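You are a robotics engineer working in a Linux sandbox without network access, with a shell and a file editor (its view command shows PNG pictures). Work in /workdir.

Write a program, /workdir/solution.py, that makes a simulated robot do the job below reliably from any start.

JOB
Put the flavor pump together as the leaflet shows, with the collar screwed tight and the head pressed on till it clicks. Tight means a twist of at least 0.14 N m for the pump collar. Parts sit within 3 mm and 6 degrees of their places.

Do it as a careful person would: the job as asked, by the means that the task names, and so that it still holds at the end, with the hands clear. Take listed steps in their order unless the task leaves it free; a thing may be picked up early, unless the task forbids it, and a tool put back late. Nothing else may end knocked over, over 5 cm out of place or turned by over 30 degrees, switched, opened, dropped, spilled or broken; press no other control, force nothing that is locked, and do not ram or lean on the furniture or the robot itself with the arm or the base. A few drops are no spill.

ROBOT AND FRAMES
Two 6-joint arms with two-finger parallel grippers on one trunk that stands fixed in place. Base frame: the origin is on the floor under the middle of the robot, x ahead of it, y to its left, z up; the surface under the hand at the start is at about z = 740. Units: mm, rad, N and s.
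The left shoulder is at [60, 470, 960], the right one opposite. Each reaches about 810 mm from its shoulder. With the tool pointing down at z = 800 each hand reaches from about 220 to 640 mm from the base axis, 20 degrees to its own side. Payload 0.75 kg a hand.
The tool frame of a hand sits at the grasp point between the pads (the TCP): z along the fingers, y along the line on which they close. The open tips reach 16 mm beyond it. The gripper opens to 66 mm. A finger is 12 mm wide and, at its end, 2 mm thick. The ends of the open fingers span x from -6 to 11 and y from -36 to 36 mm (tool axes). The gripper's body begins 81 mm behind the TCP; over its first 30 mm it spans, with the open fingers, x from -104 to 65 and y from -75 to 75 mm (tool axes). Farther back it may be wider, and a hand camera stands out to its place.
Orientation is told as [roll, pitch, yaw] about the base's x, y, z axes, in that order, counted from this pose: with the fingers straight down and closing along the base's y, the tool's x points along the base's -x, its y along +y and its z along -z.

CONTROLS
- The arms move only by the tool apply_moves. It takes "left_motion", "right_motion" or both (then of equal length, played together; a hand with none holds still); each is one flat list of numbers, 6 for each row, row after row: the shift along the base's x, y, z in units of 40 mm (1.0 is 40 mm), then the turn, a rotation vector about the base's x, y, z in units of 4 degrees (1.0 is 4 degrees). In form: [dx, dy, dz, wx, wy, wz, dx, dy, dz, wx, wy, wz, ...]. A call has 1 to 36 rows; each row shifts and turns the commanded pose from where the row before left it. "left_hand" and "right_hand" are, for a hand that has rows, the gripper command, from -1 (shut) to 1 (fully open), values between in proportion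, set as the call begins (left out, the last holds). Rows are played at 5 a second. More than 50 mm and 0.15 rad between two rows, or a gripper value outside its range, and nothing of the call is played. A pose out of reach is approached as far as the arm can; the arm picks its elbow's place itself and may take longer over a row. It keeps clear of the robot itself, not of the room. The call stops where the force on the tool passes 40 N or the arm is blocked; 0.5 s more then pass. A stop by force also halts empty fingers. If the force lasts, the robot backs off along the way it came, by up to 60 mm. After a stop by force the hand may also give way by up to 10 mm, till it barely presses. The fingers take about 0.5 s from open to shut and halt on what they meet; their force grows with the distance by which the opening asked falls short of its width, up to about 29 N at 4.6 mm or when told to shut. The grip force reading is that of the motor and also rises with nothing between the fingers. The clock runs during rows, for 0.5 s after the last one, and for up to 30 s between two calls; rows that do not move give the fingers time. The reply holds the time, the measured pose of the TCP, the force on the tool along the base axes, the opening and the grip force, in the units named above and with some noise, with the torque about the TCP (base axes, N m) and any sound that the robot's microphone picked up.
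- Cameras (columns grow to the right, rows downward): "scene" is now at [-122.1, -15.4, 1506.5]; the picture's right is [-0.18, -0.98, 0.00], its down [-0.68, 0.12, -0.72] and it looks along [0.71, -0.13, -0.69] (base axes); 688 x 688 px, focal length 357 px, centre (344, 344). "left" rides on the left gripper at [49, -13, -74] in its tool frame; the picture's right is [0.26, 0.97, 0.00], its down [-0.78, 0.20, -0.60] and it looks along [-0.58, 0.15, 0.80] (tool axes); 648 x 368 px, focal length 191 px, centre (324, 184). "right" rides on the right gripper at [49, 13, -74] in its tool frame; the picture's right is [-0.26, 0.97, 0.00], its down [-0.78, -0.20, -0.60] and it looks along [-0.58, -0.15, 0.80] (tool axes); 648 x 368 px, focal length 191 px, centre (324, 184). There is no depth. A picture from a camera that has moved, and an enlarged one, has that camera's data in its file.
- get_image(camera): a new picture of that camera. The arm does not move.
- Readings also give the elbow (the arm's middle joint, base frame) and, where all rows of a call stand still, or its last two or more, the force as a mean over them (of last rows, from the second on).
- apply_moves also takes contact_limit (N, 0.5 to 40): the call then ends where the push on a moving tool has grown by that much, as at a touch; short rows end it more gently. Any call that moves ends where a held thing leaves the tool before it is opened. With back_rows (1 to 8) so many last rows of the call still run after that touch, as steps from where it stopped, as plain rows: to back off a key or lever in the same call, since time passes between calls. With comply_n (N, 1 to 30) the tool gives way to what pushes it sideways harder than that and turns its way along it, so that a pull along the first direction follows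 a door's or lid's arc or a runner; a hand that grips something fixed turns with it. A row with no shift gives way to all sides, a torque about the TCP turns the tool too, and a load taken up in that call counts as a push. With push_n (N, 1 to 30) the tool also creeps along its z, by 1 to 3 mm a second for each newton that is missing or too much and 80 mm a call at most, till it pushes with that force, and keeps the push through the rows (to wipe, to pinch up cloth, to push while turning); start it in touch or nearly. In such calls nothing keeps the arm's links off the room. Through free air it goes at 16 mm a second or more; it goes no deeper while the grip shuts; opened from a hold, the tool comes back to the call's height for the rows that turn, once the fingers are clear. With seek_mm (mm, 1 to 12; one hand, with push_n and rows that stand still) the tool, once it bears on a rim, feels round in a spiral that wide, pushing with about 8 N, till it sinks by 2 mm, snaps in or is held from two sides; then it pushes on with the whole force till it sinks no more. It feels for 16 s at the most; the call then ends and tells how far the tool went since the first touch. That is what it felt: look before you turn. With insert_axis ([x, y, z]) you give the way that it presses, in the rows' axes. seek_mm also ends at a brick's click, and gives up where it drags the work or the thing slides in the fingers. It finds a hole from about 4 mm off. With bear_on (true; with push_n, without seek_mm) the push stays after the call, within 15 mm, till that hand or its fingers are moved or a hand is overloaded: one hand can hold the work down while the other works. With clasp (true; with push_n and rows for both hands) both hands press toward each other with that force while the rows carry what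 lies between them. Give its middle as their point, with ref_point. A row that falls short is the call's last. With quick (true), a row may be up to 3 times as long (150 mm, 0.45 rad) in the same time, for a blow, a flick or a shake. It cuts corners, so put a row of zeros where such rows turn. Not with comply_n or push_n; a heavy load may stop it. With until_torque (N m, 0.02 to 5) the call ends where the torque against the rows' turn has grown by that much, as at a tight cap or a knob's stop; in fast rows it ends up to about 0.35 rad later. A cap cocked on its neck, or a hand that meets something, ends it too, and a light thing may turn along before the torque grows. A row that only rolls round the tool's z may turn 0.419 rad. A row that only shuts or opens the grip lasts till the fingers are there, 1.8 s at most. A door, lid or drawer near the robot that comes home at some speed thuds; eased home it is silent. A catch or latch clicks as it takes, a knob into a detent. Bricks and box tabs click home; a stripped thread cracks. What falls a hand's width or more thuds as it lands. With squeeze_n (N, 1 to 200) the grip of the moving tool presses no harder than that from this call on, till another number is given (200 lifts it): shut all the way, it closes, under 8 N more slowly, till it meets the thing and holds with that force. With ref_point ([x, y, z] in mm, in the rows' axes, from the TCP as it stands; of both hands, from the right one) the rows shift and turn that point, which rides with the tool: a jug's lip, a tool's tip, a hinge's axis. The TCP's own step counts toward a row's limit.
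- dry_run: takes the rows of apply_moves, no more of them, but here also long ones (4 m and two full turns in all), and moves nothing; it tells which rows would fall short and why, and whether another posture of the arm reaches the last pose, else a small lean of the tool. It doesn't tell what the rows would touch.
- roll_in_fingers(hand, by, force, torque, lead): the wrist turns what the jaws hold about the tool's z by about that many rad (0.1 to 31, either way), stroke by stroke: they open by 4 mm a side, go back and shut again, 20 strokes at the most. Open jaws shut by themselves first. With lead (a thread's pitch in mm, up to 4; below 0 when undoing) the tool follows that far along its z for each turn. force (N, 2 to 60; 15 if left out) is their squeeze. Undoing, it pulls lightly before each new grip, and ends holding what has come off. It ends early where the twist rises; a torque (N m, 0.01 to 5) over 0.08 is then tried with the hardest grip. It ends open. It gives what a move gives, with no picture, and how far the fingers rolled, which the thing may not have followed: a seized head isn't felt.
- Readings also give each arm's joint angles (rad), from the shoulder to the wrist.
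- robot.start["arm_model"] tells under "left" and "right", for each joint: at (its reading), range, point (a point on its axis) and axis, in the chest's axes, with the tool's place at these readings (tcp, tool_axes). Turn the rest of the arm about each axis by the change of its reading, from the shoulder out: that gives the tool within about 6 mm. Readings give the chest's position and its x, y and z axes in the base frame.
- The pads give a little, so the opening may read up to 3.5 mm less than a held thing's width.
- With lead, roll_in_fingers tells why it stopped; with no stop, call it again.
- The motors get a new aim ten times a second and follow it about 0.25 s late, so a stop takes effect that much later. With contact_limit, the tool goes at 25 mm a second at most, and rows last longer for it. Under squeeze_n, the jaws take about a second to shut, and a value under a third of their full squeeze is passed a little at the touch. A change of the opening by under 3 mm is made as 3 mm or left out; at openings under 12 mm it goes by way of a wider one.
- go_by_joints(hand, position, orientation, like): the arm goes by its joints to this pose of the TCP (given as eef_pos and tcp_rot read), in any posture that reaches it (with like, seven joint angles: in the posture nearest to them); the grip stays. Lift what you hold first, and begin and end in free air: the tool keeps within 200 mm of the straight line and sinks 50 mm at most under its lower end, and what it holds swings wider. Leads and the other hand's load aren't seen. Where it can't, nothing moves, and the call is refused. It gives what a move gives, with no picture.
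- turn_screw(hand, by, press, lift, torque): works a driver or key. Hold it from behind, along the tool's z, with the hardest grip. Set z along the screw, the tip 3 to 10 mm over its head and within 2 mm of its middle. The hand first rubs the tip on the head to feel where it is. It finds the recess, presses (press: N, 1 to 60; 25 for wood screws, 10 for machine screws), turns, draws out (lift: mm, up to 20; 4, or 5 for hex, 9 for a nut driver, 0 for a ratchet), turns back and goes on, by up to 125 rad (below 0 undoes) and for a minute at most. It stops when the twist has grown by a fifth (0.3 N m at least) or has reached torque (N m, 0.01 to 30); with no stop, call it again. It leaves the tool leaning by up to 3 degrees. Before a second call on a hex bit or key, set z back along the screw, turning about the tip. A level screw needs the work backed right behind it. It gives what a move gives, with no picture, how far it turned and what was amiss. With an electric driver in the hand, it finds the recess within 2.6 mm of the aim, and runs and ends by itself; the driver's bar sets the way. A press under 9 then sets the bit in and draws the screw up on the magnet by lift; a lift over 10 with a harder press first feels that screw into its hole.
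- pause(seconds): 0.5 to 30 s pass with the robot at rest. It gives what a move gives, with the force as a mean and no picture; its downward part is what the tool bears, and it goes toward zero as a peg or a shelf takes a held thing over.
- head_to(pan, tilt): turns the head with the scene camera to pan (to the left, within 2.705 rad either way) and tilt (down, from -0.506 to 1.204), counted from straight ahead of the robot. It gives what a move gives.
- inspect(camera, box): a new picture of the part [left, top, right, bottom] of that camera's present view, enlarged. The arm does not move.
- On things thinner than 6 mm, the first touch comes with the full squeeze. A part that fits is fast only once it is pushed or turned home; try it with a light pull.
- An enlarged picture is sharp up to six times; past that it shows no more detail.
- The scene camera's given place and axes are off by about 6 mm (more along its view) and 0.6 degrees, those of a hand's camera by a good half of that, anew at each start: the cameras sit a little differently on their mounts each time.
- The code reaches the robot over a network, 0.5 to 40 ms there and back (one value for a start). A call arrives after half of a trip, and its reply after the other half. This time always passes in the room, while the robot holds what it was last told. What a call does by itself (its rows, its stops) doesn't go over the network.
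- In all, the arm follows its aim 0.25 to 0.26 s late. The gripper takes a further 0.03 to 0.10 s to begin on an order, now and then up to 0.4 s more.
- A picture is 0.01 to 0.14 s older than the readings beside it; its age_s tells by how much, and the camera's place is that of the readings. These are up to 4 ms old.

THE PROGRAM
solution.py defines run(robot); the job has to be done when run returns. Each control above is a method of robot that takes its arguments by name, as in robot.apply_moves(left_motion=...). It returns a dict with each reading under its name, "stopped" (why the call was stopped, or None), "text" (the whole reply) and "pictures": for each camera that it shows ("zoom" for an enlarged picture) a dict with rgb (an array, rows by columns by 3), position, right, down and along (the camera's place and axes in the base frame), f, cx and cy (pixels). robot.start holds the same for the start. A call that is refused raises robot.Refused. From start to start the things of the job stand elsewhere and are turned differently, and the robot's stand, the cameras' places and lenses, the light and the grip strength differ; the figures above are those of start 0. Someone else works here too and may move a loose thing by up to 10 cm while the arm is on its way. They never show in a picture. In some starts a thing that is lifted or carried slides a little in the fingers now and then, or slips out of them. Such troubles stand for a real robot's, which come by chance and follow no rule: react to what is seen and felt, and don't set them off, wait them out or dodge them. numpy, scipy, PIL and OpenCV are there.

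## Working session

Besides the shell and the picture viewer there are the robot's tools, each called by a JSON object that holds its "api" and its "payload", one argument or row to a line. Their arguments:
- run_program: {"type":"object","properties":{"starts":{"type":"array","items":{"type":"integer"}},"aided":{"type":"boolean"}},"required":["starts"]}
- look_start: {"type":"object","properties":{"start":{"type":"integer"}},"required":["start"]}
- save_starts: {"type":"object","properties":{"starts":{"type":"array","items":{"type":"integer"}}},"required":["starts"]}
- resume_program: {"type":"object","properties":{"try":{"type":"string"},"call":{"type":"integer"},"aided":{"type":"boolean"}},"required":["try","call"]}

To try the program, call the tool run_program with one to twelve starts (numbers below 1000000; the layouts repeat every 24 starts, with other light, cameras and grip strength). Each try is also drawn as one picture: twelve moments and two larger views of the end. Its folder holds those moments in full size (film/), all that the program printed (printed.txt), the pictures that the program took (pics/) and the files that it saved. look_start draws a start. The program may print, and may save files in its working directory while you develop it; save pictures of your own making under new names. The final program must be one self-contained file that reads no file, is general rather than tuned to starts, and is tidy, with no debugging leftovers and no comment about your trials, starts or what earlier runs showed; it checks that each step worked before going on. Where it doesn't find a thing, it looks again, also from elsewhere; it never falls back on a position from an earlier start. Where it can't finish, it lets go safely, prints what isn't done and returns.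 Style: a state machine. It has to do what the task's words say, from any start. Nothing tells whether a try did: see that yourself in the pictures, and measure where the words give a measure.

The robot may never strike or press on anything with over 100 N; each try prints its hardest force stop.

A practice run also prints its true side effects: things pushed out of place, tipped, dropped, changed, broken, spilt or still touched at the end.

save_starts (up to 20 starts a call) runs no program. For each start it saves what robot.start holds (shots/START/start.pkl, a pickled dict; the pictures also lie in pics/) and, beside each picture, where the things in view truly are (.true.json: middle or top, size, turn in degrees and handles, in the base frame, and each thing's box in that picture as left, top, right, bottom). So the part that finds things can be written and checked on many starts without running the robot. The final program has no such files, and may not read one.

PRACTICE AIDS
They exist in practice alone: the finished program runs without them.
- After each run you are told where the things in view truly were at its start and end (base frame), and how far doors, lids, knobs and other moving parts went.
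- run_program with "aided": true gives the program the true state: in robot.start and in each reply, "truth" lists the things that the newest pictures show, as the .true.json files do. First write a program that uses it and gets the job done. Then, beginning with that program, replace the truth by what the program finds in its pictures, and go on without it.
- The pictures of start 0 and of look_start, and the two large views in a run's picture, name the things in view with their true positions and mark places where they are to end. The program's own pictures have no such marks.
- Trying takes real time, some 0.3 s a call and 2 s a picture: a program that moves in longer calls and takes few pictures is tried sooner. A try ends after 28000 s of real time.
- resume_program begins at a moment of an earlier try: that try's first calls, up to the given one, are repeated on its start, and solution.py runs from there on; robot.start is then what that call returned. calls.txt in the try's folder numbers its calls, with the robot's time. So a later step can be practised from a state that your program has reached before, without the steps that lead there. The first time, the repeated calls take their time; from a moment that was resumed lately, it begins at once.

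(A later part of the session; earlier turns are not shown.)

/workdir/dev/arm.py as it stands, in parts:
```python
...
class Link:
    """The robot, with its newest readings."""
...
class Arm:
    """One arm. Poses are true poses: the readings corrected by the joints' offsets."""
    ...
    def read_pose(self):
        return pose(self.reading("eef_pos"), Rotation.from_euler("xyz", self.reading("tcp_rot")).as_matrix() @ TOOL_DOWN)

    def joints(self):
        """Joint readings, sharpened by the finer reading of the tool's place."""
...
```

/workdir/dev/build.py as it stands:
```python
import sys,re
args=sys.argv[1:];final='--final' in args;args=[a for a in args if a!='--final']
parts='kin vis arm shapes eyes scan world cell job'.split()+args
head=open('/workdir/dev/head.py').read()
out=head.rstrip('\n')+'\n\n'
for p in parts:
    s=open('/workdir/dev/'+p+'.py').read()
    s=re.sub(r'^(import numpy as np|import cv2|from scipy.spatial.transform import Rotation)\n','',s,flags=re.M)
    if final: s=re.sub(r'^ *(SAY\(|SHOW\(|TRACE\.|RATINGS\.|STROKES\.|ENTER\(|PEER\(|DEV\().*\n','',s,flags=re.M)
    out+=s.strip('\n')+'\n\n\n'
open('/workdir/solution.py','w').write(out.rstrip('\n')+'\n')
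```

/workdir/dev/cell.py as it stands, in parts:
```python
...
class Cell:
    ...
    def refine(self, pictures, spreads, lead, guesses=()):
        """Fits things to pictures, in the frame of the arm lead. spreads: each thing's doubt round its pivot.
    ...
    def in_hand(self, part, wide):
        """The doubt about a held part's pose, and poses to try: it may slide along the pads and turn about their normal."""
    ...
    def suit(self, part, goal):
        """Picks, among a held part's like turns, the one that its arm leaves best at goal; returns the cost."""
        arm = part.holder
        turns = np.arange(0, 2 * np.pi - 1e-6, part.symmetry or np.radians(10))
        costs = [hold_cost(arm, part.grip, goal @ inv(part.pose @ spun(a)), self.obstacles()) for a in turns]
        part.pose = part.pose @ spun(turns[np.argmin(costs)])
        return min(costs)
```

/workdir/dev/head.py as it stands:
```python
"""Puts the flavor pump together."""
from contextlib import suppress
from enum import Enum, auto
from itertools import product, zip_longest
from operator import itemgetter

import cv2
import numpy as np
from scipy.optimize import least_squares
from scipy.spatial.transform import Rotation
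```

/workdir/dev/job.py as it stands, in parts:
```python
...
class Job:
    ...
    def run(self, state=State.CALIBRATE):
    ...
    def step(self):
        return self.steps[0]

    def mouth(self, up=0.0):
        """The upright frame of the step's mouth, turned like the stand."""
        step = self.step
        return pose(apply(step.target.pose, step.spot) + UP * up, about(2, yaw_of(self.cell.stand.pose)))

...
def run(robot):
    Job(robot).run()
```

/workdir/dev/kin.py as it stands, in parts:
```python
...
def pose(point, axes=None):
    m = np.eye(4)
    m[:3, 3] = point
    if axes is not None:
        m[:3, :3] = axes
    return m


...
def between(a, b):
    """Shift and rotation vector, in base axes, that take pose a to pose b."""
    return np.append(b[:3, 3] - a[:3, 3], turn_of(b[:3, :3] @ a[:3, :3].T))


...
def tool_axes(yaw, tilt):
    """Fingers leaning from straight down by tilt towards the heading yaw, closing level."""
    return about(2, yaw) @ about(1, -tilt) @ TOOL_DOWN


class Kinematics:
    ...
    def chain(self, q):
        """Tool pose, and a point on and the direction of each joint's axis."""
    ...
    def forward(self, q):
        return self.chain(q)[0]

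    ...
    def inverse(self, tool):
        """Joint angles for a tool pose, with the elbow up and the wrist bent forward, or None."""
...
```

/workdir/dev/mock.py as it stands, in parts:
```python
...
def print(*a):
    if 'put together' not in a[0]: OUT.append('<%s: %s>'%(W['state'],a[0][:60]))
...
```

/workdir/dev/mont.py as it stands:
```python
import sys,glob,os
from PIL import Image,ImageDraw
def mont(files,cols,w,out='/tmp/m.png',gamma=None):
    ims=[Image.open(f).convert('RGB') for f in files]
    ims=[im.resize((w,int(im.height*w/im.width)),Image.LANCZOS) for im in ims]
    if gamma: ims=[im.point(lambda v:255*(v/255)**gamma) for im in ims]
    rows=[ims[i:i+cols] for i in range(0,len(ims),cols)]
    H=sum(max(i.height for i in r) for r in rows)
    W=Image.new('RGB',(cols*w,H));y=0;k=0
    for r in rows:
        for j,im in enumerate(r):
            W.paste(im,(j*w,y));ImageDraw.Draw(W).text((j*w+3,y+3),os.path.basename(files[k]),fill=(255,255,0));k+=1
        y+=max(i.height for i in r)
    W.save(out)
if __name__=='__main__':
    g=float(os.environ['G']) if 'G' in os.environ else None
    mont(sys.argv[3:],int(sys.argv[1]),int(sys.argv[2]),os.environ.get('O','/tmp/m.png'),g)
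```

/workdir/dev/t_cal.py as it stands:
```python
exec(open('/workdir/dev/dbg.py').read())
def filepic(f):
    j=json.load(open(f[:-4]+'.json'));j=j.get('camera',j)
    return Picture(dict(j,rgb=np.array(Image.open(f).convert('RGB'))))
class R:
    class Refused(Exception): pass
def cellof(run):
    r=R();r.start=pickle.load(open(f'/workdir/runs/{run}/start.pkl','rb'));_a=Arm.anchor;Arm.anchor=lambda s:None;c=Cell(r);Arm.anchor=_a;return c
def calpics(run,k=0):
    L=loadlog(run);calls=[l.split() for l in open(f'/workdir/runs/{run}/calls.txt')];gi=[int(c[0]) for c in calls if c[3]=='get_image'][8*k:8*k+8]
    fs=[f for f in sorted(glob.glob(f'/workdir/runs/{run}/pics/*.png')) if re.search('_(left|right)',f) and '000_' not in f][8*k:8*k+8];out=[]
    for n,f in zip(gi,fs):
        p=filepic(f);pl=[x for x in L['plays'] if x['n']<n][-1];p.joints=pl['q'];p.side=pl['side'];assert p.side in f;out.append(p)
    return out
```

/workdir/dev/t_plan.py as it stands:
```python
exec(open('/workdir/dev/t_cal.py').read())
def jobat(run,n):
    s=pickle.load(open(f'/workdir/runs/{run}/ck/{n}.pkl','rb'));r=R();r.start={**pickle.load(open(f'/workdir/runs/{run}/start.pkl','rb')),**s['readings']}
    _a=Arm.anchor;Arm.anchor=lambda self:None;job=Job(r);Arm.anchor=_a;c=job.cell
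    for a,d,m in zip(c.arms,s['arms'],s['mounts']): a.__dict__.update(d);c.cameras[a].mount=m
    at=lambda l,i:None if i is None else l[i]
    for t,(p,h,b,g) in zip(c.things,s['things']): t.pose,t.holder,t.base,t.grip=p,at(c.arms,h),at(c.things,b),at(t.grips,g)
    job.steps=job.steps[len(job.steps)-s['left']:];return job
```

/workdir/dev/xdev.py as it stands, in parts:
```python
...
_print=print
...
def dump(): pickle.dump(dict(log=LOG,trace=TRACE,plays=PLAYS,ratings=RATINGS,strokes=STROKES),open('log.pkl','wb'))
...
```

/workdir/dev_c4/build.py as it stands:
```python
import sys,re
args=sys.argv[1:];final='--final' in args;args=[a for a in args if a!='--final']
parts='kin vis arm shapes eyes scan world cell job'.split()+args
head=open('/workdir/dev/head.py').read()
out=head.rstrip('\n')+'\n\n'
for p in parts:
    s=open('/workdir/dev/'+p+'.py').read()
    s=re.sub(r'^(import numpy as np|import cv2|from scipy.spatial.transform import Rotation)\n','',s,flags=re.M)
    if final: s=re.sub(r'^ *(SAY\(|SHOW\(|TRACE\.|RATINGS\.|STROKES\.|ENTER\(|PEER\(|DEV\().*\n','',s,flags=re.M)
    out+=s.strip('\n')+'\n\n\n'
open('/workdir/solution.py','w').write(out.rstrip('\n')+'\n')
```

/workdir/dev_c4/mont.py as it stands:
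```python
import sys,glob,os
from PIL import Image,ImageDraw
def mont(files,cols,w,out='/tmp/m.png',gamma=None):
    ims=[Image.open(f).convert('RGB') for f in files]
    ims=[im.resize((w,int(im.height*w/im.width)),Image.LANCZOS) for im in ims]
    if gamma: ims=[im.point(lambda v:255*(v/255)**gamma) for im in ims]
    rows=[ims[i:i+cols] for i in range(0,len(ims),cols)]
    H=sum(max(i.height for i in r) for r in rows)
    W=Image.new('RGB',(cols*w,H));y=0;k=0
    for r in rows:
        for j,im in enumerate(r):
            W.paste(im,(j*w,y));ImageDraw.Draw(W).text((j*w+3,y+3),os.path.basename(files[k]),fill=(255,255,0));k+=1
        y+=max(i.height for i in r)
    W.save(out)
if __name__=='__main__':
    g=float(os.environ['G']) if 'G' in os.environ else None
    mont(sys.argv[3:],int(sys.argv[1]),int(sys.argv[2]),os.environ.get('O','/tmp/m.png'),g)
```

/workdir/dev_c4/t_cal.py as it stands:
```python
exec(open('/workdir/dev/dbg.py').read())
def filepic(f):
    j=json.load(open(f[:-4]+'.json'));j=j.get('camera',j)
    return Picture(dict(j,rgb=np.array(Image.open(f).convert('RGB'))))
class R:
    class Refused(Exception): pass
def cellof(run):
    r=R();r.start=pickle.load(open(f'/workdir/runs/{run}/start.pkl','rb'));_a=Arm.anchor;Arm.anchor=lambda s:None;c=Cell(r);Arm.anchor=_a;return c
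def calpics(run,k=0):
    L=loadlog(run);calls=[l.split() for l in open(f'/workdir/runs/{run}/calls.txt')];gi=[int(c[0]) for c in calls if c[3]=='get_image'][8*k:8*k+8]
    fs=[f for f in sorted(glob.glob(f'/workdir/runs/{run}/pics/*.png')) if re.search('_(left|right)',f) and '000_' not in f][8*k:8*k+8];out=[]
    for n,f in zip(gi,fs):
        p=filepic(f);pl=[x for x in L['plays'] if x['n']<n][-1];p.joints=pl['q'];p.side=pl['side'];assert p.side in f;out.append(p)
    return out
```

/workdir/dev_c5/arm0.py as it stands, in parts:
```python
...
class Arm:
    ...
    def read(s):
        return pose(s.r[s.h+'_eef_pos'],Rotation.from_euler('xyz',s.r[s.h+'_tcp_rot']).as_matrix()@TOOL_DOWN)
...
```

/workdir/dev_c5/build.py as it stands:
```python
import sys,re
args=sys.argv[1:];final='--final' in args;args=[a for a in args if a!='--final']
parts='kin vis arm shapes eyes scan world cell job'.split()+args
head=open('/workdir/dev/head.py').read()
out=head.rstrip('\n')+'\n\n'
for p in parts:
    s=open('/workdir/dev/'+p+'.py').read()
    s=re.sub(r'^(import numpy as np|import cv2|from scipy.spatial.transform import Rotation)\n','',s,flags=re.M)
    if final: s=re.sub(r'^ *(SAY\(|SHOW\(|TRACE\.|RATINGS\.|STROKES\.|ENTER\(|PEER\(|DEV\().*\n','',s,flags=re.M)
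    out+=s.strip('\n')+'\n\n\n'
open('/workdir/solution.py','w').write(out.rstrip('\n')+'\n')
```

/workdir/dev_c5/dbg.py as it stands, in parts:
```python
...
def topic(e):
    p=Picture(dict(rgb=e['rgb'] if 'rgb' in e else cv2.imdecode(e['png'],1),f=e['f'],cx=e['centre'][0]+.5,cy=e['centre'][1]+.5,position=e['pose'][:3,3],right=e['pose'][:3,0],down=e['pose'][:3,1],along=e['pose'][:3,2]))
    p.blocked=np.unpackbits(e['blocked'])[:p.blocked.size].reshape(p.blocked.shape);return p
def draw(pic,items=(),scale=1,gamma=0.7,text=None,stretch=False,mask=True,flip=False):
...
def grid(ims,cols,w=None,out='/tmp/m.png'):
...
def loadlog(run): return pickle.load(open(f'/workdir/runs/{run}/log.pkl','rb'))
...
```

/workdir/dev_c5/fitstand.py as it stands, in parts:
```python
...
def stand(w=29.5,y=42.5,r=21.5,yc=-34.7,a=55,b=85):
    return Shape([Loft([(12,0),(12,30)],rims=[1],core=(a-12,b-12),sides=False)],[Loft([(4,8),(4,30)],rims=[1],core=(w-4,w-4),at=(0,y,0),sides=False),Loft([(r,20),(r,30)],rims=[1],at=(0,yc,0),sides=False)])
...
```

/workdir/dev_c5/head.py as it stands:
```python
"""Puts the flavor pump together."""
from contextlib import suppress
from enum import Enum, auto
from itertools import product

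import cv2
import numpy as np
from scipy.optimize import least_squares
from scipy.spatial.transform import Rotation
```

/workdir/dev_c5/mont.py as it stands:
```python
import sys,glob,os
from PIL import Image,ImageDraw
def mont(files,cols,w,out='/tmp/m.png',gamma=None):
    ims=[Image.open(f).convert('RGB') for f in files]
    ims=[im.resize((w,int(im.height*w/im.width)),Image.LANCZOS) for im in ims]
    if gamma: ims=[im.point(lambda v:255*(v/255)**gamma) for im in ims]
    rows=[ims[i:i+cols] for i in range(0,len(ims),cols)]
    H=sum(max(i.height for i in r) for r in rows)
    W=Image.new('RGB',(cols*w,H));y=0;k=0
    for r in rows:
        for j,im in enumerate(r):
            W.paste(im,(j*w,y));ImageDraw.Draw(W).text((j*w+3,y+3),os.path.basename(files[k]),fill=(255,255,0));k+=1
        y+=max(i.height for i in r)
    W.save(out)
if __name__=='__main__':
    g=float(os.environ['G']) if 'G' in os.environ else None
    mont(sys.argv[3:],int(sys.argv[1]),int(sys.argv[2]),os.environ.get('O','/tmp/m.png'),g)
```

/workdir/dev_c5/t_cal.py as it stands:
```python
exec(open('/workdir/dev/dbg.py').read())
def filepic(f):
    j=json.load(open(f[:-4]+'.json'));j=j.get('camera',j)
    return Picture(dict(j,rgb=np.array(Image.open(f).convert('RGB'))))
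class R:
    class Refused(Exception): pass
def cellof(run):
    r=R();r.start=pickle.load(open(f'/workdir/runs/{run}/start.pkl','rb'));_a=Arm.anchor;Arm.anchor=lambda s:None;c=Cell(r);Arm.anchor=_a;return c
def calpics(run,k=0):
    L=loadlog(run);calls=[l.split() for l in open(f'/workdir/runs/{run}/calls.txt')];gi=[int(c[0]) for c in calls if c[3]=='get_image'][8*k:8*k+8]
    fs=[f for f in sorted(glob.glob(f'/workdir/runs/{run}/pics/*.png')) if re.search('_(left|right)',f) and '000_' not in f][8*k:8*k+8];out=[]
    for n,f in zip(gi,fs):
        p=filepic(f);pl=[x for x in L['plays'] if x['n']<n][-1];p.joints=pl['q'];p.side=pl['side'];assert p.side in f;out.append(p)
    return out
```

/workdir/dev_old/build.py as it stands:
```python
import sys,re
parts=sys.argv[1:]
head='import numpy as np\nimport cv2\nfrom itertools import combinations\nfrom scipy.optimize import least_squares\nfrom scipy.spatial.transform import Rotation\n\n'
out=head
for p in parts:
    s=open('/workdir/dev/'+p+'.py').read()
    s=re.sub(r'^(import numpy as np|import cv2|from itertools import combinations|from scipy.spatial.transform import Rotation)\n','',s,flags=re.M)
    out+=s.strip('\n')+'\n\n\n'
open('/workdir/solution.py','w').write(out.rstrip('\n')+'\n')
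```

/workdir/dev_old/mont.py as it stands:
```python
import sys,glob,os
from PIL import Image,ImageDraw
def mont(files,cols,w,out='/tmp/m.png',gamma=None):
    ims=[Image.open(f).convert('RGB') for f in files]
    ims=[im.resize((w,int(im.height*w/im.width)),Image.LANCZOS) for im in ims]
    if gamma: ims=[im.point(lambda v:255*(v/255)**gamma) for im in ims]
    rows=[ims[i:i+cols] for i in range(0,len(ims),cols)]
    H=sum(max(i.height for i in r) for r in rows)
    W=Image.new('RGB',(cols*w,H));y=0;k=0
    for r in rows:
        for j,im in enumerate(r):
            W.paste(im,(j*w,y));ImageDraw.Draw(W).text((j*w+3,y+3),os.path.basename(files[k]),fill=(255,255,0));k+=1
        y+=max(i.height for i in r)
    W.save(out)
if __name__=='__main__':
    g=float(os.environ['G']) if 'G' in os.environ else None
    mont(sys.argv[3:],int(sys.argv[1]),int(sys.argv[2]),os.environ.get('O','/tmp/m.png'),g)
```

```bash
cd /workdir/dev; python3 - <<'E'
exec(open('/workdir/dev/t_plan.py').read())
c=cellof('030_start124')
for run in('030_start124','030_start121','030_start125'):
  L=loadlog(run);P=L['plays']
  for i,p in enumerate(P):
    if 'stopped in' in p['text'] or 'out of reach' in p['text'] or (i+1<len(P) and P[i+1]['n']-p['n']==2 and False):
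        a=c.arms[p['side']=='right'];print(run[-3:],p['n'],p['side'],P[i-1]['tool'][:3,3].round(),p['tool'][:3,3].round(),p['tool'][:3,2],'q',p['q'],'wrist',a.kin.chain(p['q'])[1][3].round(),'F',P[i-1]['force'],p['force'],p['gap'])
print([l for l in open('/workdir/runs/030_start124/say.txt') if 'stop' in l][0])
E
grep -n -A3 "stop right None" ../runs/030_start121/say.txt | head; sed -n '/57.4/,/sunk/p' ../runs/030_start125/say.txt | cut -c1-150; ls ../runs/030_start124/v | tail -12;  ls ../runs/030_start125/v | sed -n 31,46p | tr '\n' ' '
```

```text
  stop right stopped in row 6 (right hand): the force on the tool changed by as much as was asked; the commanded pose now lies on the row's line, as far along as the tool got  [377.66   6.53 790.4 ] 66.0

37:  stop right None reach [313.7   91.65 844.54] 66.1
38-!! Setback: the right arm was stopped
39-RECOVER jar call 192 t 473 cpu 146 MB 259
40-SURVEY jar call 194 t 474 cpu 146 MB 259
  drop jar 0.32 [557.45  66.2  856.35] 61.16
!! Setback: dropped on purpose
RECOVER jar call 64 t 122 cpu 11 MB 249
SURVEY jar call 67 t 125 cpu 11 MB 249
  made out 2 jar [494.  98. 760.] [469.64  90.75 766.2 ] [(120, 89, 142, 88)]
   truth jar [469.0, 95.0, 768.0] [740.0, 796.0] -127.0 90 @ 81
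  made out 3 jar [469.64  90.75 766.2 ] [469.31  90.94 765.8 ] [(133, 90, 142, 0)]
   truth jar [469.0, 95.0, 768.0] [740.0, 796.0] -127.0 90 @ 91
  made out 4 cup [458. 279. 760.] [461.27 276.52 761.53] [(153, 86, 106, 87)]
   truth cup [460.0, 280.0, 761.0] [727.0, 796.0] 14.0 85 @ 101
  made out 5 cup [461.27 276.52 761.53] [461.4  276.62 761.23] [(148, 86, 106, 0)]
   truth cup [460.0, 280.0, 761.0] [727.0, 796.0] 14.0 85 @ 111
PICK jar call 111 t 275 cpu 54 MB 258
  plan left 1.92 15.13 55 [ -0.87  -0.5    0.   375.47 146.25 768.05]
    6 jar [0.61] [ 0.2  0.   0.8 -0.2  0.  -0.1]
    7 jar [0.6  0.61] [-0.9  0.3  1.2  0.4 -0.3 -0. ]
  gripped [-0.64  0.3  -1.47] 55.5
SET_DOWN jar call 140 t 339 cpu 146 MB 258
    8 jar [0.6] [ 1.   0.3  0.3 -0.1 -0.1  0.2]
SURVEY jar call 153 t 358 cpu 146 MB 258
  made out 9 jar [335.  90. 760.] [333.51 116.78 767.51] [(138, 89, -150, 0)]
   truth jar [333.0, 119.0, 768.0] [740.0, 796.0] -59.0 90 @ 166
  made out 10 jar [333.51 116.78 767.51] [332.61 116.62 767.49] [(130, 88, -150, 88)]
   truth jar [333.0, 119.0, 768.0] [740.0, 796.0] -59.0 90 @ 176
PICK jar call 176 t 429 cpu 177 MB 262
  plan right 5.02 48.82 55 
  stop right None reach [317.95  77.64 845.91] 65.9
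!! Setback: the right arm was stopped
RECOVER jar call 180 t 462 cpu 178 MB 262
SURVEY jar call 182 t 463 cpu 178 MB 262
PICK jar call 187 t 473 cpu 179 MB 262
  plan left 8.59 28.83 55 
    11 jar [0.55] [-1.5 -2.4 -1.6 -0.2 -0.1  0.2]
    12 jar [0.54 0.48] [ 0.3  0.7  1.5 -0.3 -0.7  0.2]
  gripped [-0.01  0.48  0.44] 55.5
INSERT jar call 208 t 503 cpu 181 MB 262
  drop jar 0.5 [400.1  -14.27 837.56] 35.43
!! Setback: dropped on purpose
RECOVER jar call 212 t 511 cpu 181 MB 262
SURVEY jar call 215 t 515 cpu 181 MB 262
  made out 13 jar [362. -34. 760.] [350.69 -36.68 767.07] [(102, 89, -78, 87)]
   truth jar [354.0, -34.0, 768.0] [740.0, 796.0] -84.0 90 @ 229
  made out 14 jar [350.69 -36.68 767.07] None []
   truth jar [354.0, -34.0, 768.0] [740.0, 796.0] -84.0 90 @ 239
  made out 15 jar [335.  90. 760.] None []
   truth jar [354.0, -34.0, 768.0] [740.0, 796.0] -84.0 90 @ 251
  made out 16 jar [383. 153. 760.] None []
   truth jar [354.0, -34.0, 768.0] [740.0, 796.0] -84.0 90 @ 261
  made out 17 jar [331.35 114.87 767.42] None []
   truth jar [354.0, -34.0, 768.0] [740.0, 796.0] -84.0 90 @ 271
  made out 18 jar [367. -42. 760.] None []
   truth jar [354.0, -34.0, 768.0] [740.0, 796.0] -84.0 90 @ 301
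  made out 19 jar [364. -12. 760.] [350.47 -37.15 767.59] [(97, 88, -78, 87)]
   truth jar [354.0, -34.0, 768.0] [740.0, 796.0] -84.0 90 @ 311
  made out 20 jar [350.47 -37.15 767.59] [350.53 -35.89 766.57] [(115, 90, -77, 88)]
   truth jar [354.0, -34.0, 768.0] [740.0, 796.0] -84.0 90 @ 321
PICK jar call 321 t 878 cpu 299 MB 311
  plan right 6.75 45.62 55 
    21 jar [0.54] [ 0.7 -1.7  1.3 -0.6 -1.   0.1]
    22 jar [0.53 0.44] [ 0.2 -0.3  0.3 -0.6 -0.7 -0.2]
  gripped [ 0.54  0.15 -0.84] 55.7
INSERT jar call 343 t 924 cpu 301 MB 311
  drop jar 0.43 [424.54 -58.11 864.37] 67.52
!! Setback: dropped on purpose
RECOVER jar call 347 t 932 cpu 301 MB 311
SURVEY jar call 350 t 935 cpu 301 MB 311
  made out 23 jar [422.  44. 760.] [424.92  38.14 766.78] [(120, 88, -15, 89)]
   truth jar [425.0, 42.0, 768.0] [740.0, 796.0] -16.0 90 @ 364
  made out 24 jar [424.92  38.14 766.78] [425.4   37.95 767.17] [(125, 90, -16, 0), (87, 91, 164, 89)]
   truth jar [425.0, 42.0, 768.0] [740.0, 796.0] -16.0 90 @ 374
PICK jar call 374 t 1008 cpu 334 MB 311
  plan left 5.09 39.2 55 [  0.87  -0.5    0.   284.53 -93.75 768.15]
    25 jar [0.49] [ 1.   0.1 -0.  -0.1 -0.3  0.2]
    26 jar [0.48 0.4 ] [-1.1  0.3  0.9 -0.3 -0.6  0.1]
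  gripped [-0.14  0.93 -0.73] 55.5
SET_DOWN jar call 408 t 1074 cpu 426 MB 311
    27 jar [0.25] [ -0.4   0.5 -13.7  -0.5  -0.8  -0.2]
SURVEY jar call 421 t 1091 cpu 427 MB 311
  made out 28 jar [ 350. -160.  760.] [ 332.14 -119.94  767.11] [(116, 88, -31, 89)]
   truth jar [334.0, -118.0, 768.0] [740.0, 796.0] -30.0 90 @ 437
  made out 29 jar [ 332.14 -119.94  767.11] [ 331.6  -120.25  767.45] [(128, 89, -31, 2)]
   truth jar [334.0, -118.0, 768.0] [740.0, 796.0] -30.0 90 @ 447
PICK jar call 447 t 1168 cpu 454 MB 311
  plan right 3.6 44.82 55 
    30 jar [0.36] [ 0.4 -1.7 -0.3  0.   0.6  0.4]
    31 jar [0.36 0.49] [0.3 0.2 0.  0.3 0.5 0.1]
  gripped [ 0.33  0.2  -1.32] 57.4
INSERT jar call 470 t 1214 cpu 456 MB 311
    33 jar [0.27 0.65 0.3  0.63] [  2.5   0.  -17.2   1.   -1.3   0.4] [-1.1 -0.3  0.6  0.   0.1 -0. ]
    35 jar [0.27 0.6  0.26 0.61] [-0.4 -0.   0.2  1.1 -2.  -0.5] [ 0.2  0.4  0.4  0.   0.1 -0.1]
!! Setback: the jar isn't where it should be
RECOVER jar call 481 t 1235 cpu 458 MB 311
SURVEY jar call 484 t 1239 cpu 458 MB 311
INSERT jar call 489 t 1254 cpu 459 MB 311
    37 jar [0.32 0.69 0.21 0.68] [ 4.7  0.1 -0.7  0.1 -1.2  1.7] [ 0.3 -0.1  0.8 -0.   0.  -0. ]
    39 jar [0.23 0.6  0.22 0.58] [-0.2 -0.2 -0.3  1.2 -2.   0.2] [ 0.4  0.6 -0.1  0.3  0.1  0.1]
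!! Setback: the jar isn't where it should be
RECOVER jar call 500 t 1276 cpu 461 MB 311
SURVEY jar call 503 t 1280 cpu 461 MB 311
INSERT jar call 508 t 1294 cpu 463 MB 318
    41 jar [0.26 0.66 0.33 0.67] [ 3.5  0.6 -2.9  0.  -0.  -1.1] [ 0.3 -0.1  0.6 -0.3  0.1 -0.4]
    43 jar [0.34 0.59 0.34 0.61] [-0.2 -0.2 -6.   0.9 -0.2 -0.1] [-0.3 -0.2 -1.   0.1  0.   0.1]
  sunk 21.35 [-2.38 -2.53] 4.98 55.9
014_pick_jar.jpg
015_pick_jar.jpg
016_seek.jpg
017_seek.jpg
018_pick_jar.jpg
019_pick_jar.jpg
020_pick_jar.jpg
021_pick_jar.jpg
022_pick_jar.jpg
023_pick_jar.jpg
024_pick_jar.jpg
025_pick_jar.jpg
030_pick_jar.jpg 031_pick_jar.jpg 032_insert_jar.jpg 033_insert_jar.jpg 034_insert_jar.jpg 035_insert_jar.jpg 036_insert_jar.jpg 037_insert_jar.jpg 038_insert_jar.jpg 039_insert_jar.jpg 040_insert_jar.jpg 041_insert_jar.jpg 042_insert_jar.jpg 043_insert_jar.jpg 044_check_jar.jpg 045_check_jar.jpg 
```

```bash
cd /workdir; python3 dev/mont.py 3 520 runs/030_start124/v/01[89]_* runs/030_start124/v/023_* runs/030_start125/v/03[0-3]_* runs/030_start125/v/04[23]_*; grep -n "apply_moves" runs/030_start124/calls.txt | sed -n 1,2p | cut -c1-200; python3 - <<'E'
exec(open('/workdir/dev/t_plan.py').read())
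c=cellof('030_start124')
for run,rng in(('030_start124',(292,304)),('030_start121',(187,191))):
  for p in loadlog(run)['plays']:
    if rng[0]<=p['n']<=rng[1]:
        a=c.arms[p['side']=='right'];print(run[-3:],p['n'],p['side'],p['rows'],p['tool'][:3,3].round(),p['tool'][:3,1],'q',p['q'],'wrist',a.kin.chain(p['q'])[1][3].round(),'F',p['force'],p['gap'])
E
```

```text
3:3 8.5 s apply_moves
4:4 11.7 s apply_moves
124 292 right 2 [355. -22. 867.] [-0.89  0.46 -0.  ] q [ 0.98  0.5   1.59  0.06  0.64 -0.18] wrist [ 315.  -91. 1047.] F [0.9, 0.8, 0.2] 66.0
124 294 right 4 [370.  -5. 816.] [-0.89  0.46 -0.  ] q [ 0.97  0.65  1.5   0.07  0.58 -0.2 ] wrist [331. -73. 997.] F [-1.4, -3.4, 1.0] 66.0
124 295 right 2 [371.  -3. 818.] [-0.89  0.46 -0.  ] q [ 0.97  0.66  1.49  0.07  0.58 -0.2 ] wrist [332. -72. 999.] F [-1.4, -0.8, -0.1] 66.0
124 297 right 5 [372.  -3. 818.] [-0.89  0.46 -0.  ] q [ 0.97  0.65  1.49  0.07  0.59 -0.2 ] wrist [332. -72. 999.] F [-0.3, -1.7, -1.1] 66.0
124 298 right 2 [376.   4. 822.] [-0.88  0.47 -0.01] q [ 0.97  0.65  1.49  0.07  0.54 -0.2 ] wrist [331. -72. 999.] F [1.4, 2.4, 0.3] 66.0
124 299 right 2 [376.   5. 818.] [-0.88  0.47 -0.01] q [ 0.97  0.67  1.48  0.07  0.54 -0.2 ] wrist [333. -70. 995.] F [-2.1, -3.6, 0.6] 66.0
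124 300 right 2 [377.   5. 819.] [-0.88  0.47 -0.01] q [ 0.97  0.67  1.48  0.06  0.55 -0.19] wrist [332. -69. 996.] F [-0.8, -1.2, -0.2] 66.0
124 301 right 2 [376.   5. 817.] [-0.88  0.47 -0.01] q [ 0.97  0.67  1.48  0.06  0.54 -0.19] wrist [332. -70. 995.] F [1.6, 2.0, 0.8] 66.0
124 302 right 2 [375.   5. 816.] [-0.88  0.47 -0.01] q [ 0.98  0.67  1.48  0.06  0.54 -0.19] wrist [331. -70. 994.] F [-0.8, -1.0, -0.7] 66.0
124 303 right 2 [376.   5. 818.] [-0.88  0.47 -0.01] q [ 0.97  0.67  1.48  0.07  0.55 -0.19] wrist [332. -69. 996.] F [-2.0, -1.7, 0.4] 66.0
124 304 right 2 [377.   6. 818.] [-0.88  0.47 -0.01] q [ 0.97  0.67  1.48  0.06  0.54 -0.19] wrist [332. -69. 996.] F [1.1, 2.5, 0.7] 66.0
121 187 right 44 [312.  80. 865.] [ 0.48 -0.87 -0.01] q [ 1.32  0.7   1.42 -1.09  0.67 -1.53] wrist [182.   9. 993.] F [-1.9, -3.5, 1.0] 66.1
121 188 left 2 [ 370.  402. 1031.] [0.19 0.98 0.01] q [ 0.22 -0.29  2.    0.    1.16  0.06] wrist [ 321.  410. 1223.] F [1.5, -0.7, 1.1] 65.5
121 189 right 2 [311.  82. 865.] [ 0.49 -0.87 -0.01] q [ 1.32  0.7   1.42 -1.09  0.66 -1.54] wrist [182.   9. 993.] F [-0.7, 0.7, -0.7] 66.1
```

View /tmp/m.png

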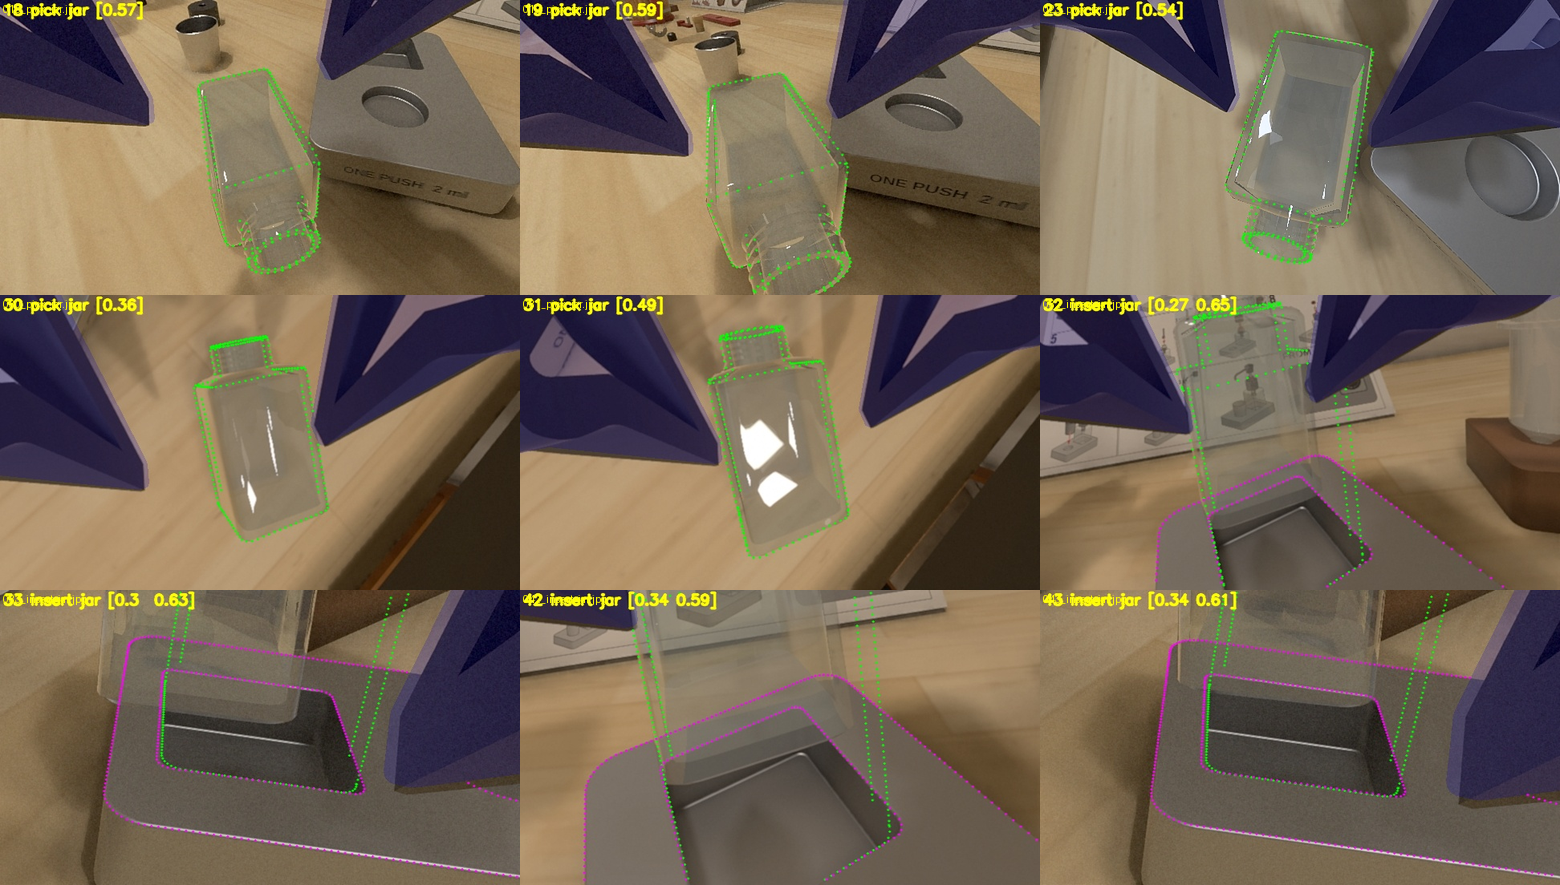

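```bash
cd /workdir/dev; cat >> t_plan.py <<'E'
def pics_of(run,ns,c,L=None):
    L=L or loadlog(run);out=[]
    for n in ns:
        e=next(e for e in L['log'] if e.get('n')==n and 'frames' in e);p=topic(e)
        p.tools={a:[x for x in L['plays'] if x['n']<e['call'] and x['side']==a.side][-1]['tool'] for a in c.arms}
        p.arm=min(c.arms,key=lambda a:np.linalg.norm((p.tools[a]@c.cameras[a].mount-p.pose)[:3,3]));out.append(p)
    return out
E
python3 - <<'E'
exec(open('/workdir/dev/t_plan.py').read())
run='030_start125';job=jobat(run,470);c=job.cell;p=c.jar;c.suit(p,job.mouth(-25));pics=pics_of(run,(32,33),c)
p.holder.gap=lambda:56;d,g=c.in_hand(p,True);c.stand.pivot=pose(job.step.spot);ims=[]
def SHOW(things,s,sh,x):
    print(sh,x[:6]*[1,1,1,57,57,57])
    if len(ims)<4: ims.extend(draw(s[k][0],[s[k][1:3]],1.3,gamma=1,stretch=1,flip=True) for k in(0,2))
c.refine(pics,{p:[1e-3]*6,c.stand:[4,4,3,.01,.01,.04]},p.holder)
c.refine(pics,{p:[1.5,.4,1.5,.01,.04,.025],c.stand:[4,4,3,.01,.01,.04]},p.holder)
c.refine(pics,{p:d,c.stand:[4,4,3,.01,.01,.04]},p.holder)
grid(ims,2,800)
E
```

```text
[0.2  0.63 0.2  0.64] [ 0.   -0.    0.   -0.02 -0.01  0.  ]
[0.25 0.66 0.25 0.64] [ 2.77  0.17 -2.87  0.49 -1.2   0.26]
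[0.3  0.66 0.21 0.59] [ 2.56  0.58  1.88 -0.2   0.7   0.96]
```

View /tmp/m.png

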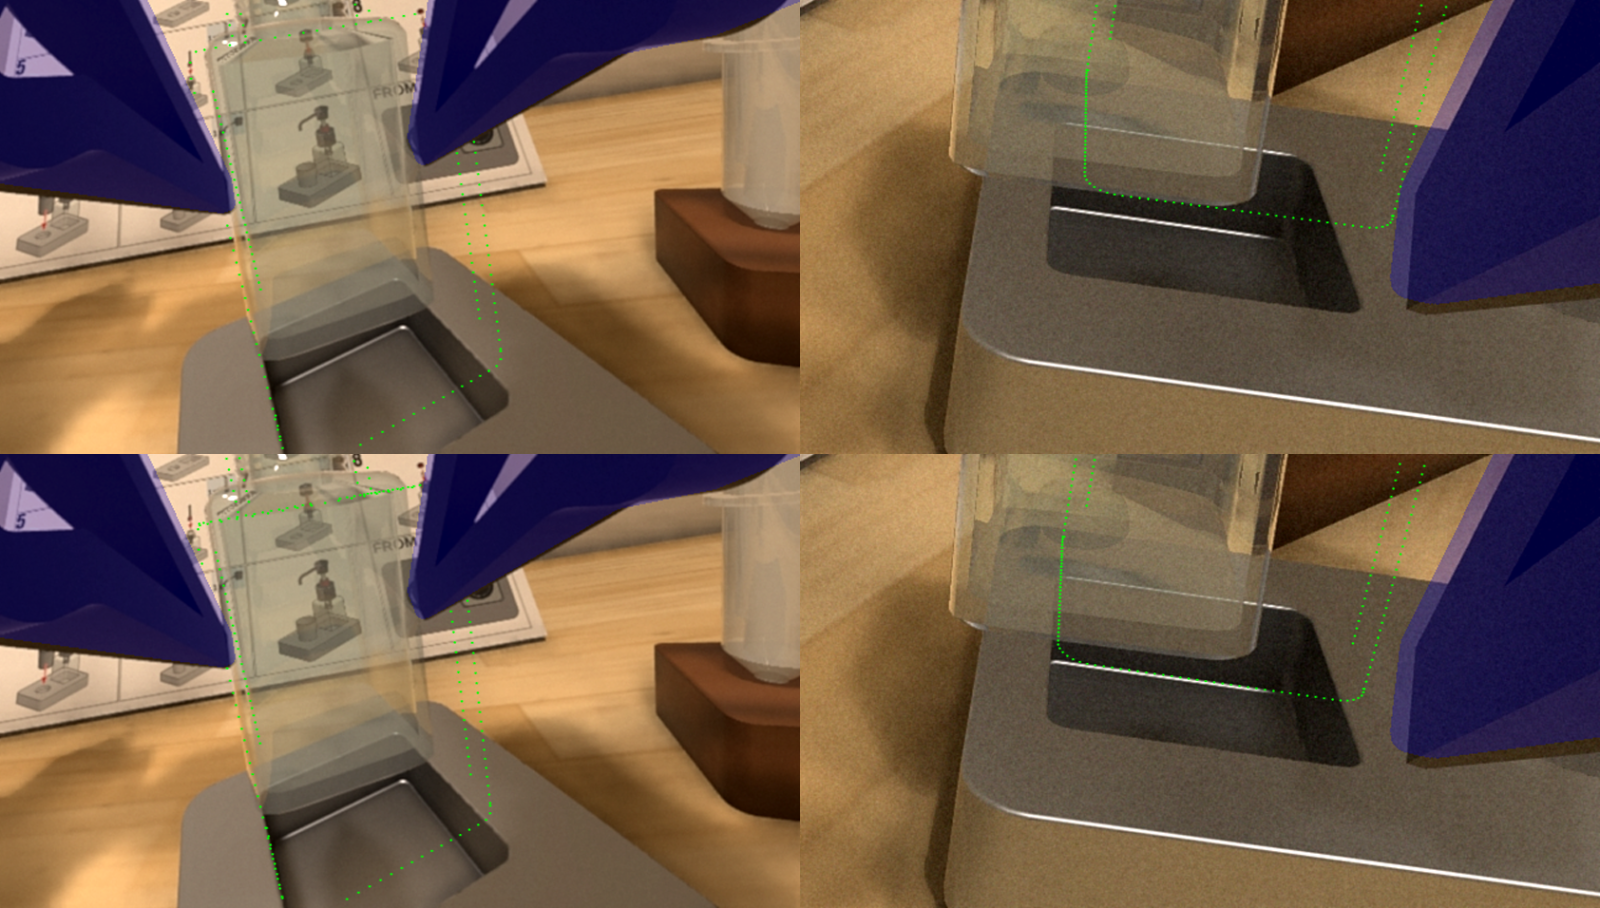

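```bash
cd /workdir/dev; cat > xreach.py <<'E'
def run(robot):
    link=Link(robot);arm=Arm(link,'right');start=arm.read_pose();out=[];texts=set()
    def ask(tool):
        q0=arm.joints();q=arm.kin.inverse(tool)
        if q is None: return '?'
        ps=[arm.kin.forward(v) for v in np.linspace(q0,q,9)];rows=np.array([between(a,b) for a,b in zip(ps,ps[1:])])/np.repeat([40,np.radians(4)],3)
        t=robot.dry_run(right_motion=rows.ravel().tolist())['text'];texts.add(t[:260]);return t
    q=np.array([1.32,0.73,1.42,-1.09,0.67,-1.53]);_print(ask(arm.kin.forward(q))[:500])
    q=np.array([1.39,0.65,1.61,-0.86,0.96,-1.19]);_print(ask(arm.kin.forward(q))[:500])
    res=[]
    for head,tilt,wz in ((0.5,0.85,970),(0.0,0.85,930),(1.0,0.6,950),(0.5,0.3,970)):
        for wy in(-100,-50,0,50,100):
            for wx in(130,150,170,190,210,230):
                ax=tool_axes(head,tilt);res.append((head,tilt,wy,wx,ask(pose(np.array([wx,wy,wz])+ax[:,2]*arm.kin.hand,ax))))
    pickle.dump(res,open('res.pkl','wb'))
E
python3 build.py xdev xreach; grep -h -A1 "^INSERT jar" ../runs/028*/say.txt | grep " jar \[" | cut -c1-40 | tr '\n' ' '; echo; grep -h -A2 "^INSERT jar" ../runs/028*/say.txt | grep " jar \[" | awk 'NR%2==0' | cut -c1-40 | tr '\n' ' '
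```

```text
    3 jar [0.45 0.32 0.64 0.57] [-0.2  0     6 jar [0.55 0.53 0.63 0.61] [-0.4  0     7 jar [0.48 0.63 0.54 0.46] [-0.7 -0     3 jar [0.51  nan 0.6  0.7 ] [-1.  -0     3 jar [0.41 0.39 0.67 0.65] [ 1.2  0     3 jar [0.45 0.53 0.7  0.61] [ 0.7  0     3 jar [0.43 0.46 0.56 0.62] [ 1.7  0     3 jar [0.45 0.55 0.48 0.62] [-0.1 -0     3 jar [0.48 0.51 0.54 0.55] [-0.1 -0     3 jar [0.45 0.63 0.59 0.67] [-1.3  0     6 jar [0.48 0.57 0.68 0.63] [-1.8  0 
    5 jar [0.46 0.41 0.64 0.57] [ 0.4  0     8 jar [0.5  0.57 0.58 0.6 ] [ 0.2 -0     9 jar [0.54 0.63 0.61 0.47] [-1.  -0     5 jar [0.54 0.56 0.54 0.69] [-0.1 -0     5 jar [0.42 0.46 0.68 0.64] [-0.1  0     5 jar [0.45 0.52 0.67 0.62] [-0.2 -0     5 jar [0.46 0.5  0.56 0.64] [-1.4 -0     5 jar [0.45 0.49 0.54 0.62] [ 0.8 -0     5 jar [0.44 0.57 0.65 0.48] [-0.5  0     5 jar [0.51 0.59 0.63 0.63] [-0.1 -0     8 jar [0.49 0.57 0.68 0.64] [ 0.  -0 
```

{"api": "run_program", "payload": {
  "starts": [0],
  "aided": true
}}

```text
start 0: the program ran to its end; ended at 2 s after 123 calls; force stops 0; side effects: none; picture: runs/031_start0/film.png
truly, at the start (base frame, mm): pump stand middle [537.0, 1.0, 755.0], turned -89.0 degrees; square pump jar middle [621.0, 121.0, 792.0], turned -82.0 degrees; pump barrel middle [565.0, -218.0, 801.0], turned -62.0 degrees; return spring middle [589.0, -262.0, 781.0], turned -62.0 degrees; pump plunger middle [610.0, -302.0, 800.0], turned -62.0 degrees; dose ring middle [406.0, -75.0, 747.0], turned -78.0 degrees; dosing cup middle [458.0, 155.0, 766.0], turned -104.0 degrees; pump collar middle [537.0, 179.0, 757.0], turned -117.0 degrees; pump head middle [383.0, -293.0, 754.0], turned -10.0 degrees; hub cap middle [468.0, 445.0, 748.0], turned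 -90.0 degrees; drying block middle [598.0, -279.0, 757.0], turned -62.0 degrees; crank grip middle [543.0, 460.0, 760.0], turned -90.0 degrees; wing nut middle [463.0, 515.0, 750.0], turned -20.0 degrees
truly, at the end (base frame, mm): pump stand middle [537.0, 1.0, 755.0], turned -89.0 degrees; square pump jar middle [621.0, 121.0, 792.0], turned -82.0 degrees; pump barrel middle [565.0, -218.0, 801.0], turned -62.0 degrees; return spring middle [589.0, -262.0, 781.0], turned -62.0 degrees; pump plunger middle [610.0, -302.0, 800.0], turned -62.0 degrees; dose ring middle [406.0, -75.0, 747.0], turned -78.0 degrees; dosing cup middle [458.0, 155.0, 766.0], turned -104.0 degrees; pump collar middle [537.0, 179.0, 757.0], turned -117.0 degrees; pump head middle [383.0, -293.0, 754.0], turned -10.0 degrees; hub cap middle [468.0, 445.0, 748.0], turned -90.0 degrees; drying block middle [598.0, -279.0, 757.0], turned -62.0 degrees; crank grip middle [543.0, 460.0, 760.0], turned -90.0 degrees; wing nut middle [463.0, 515.0, 750.0], turned -20.0 degrees
every row is in reach
every row is in reach
```

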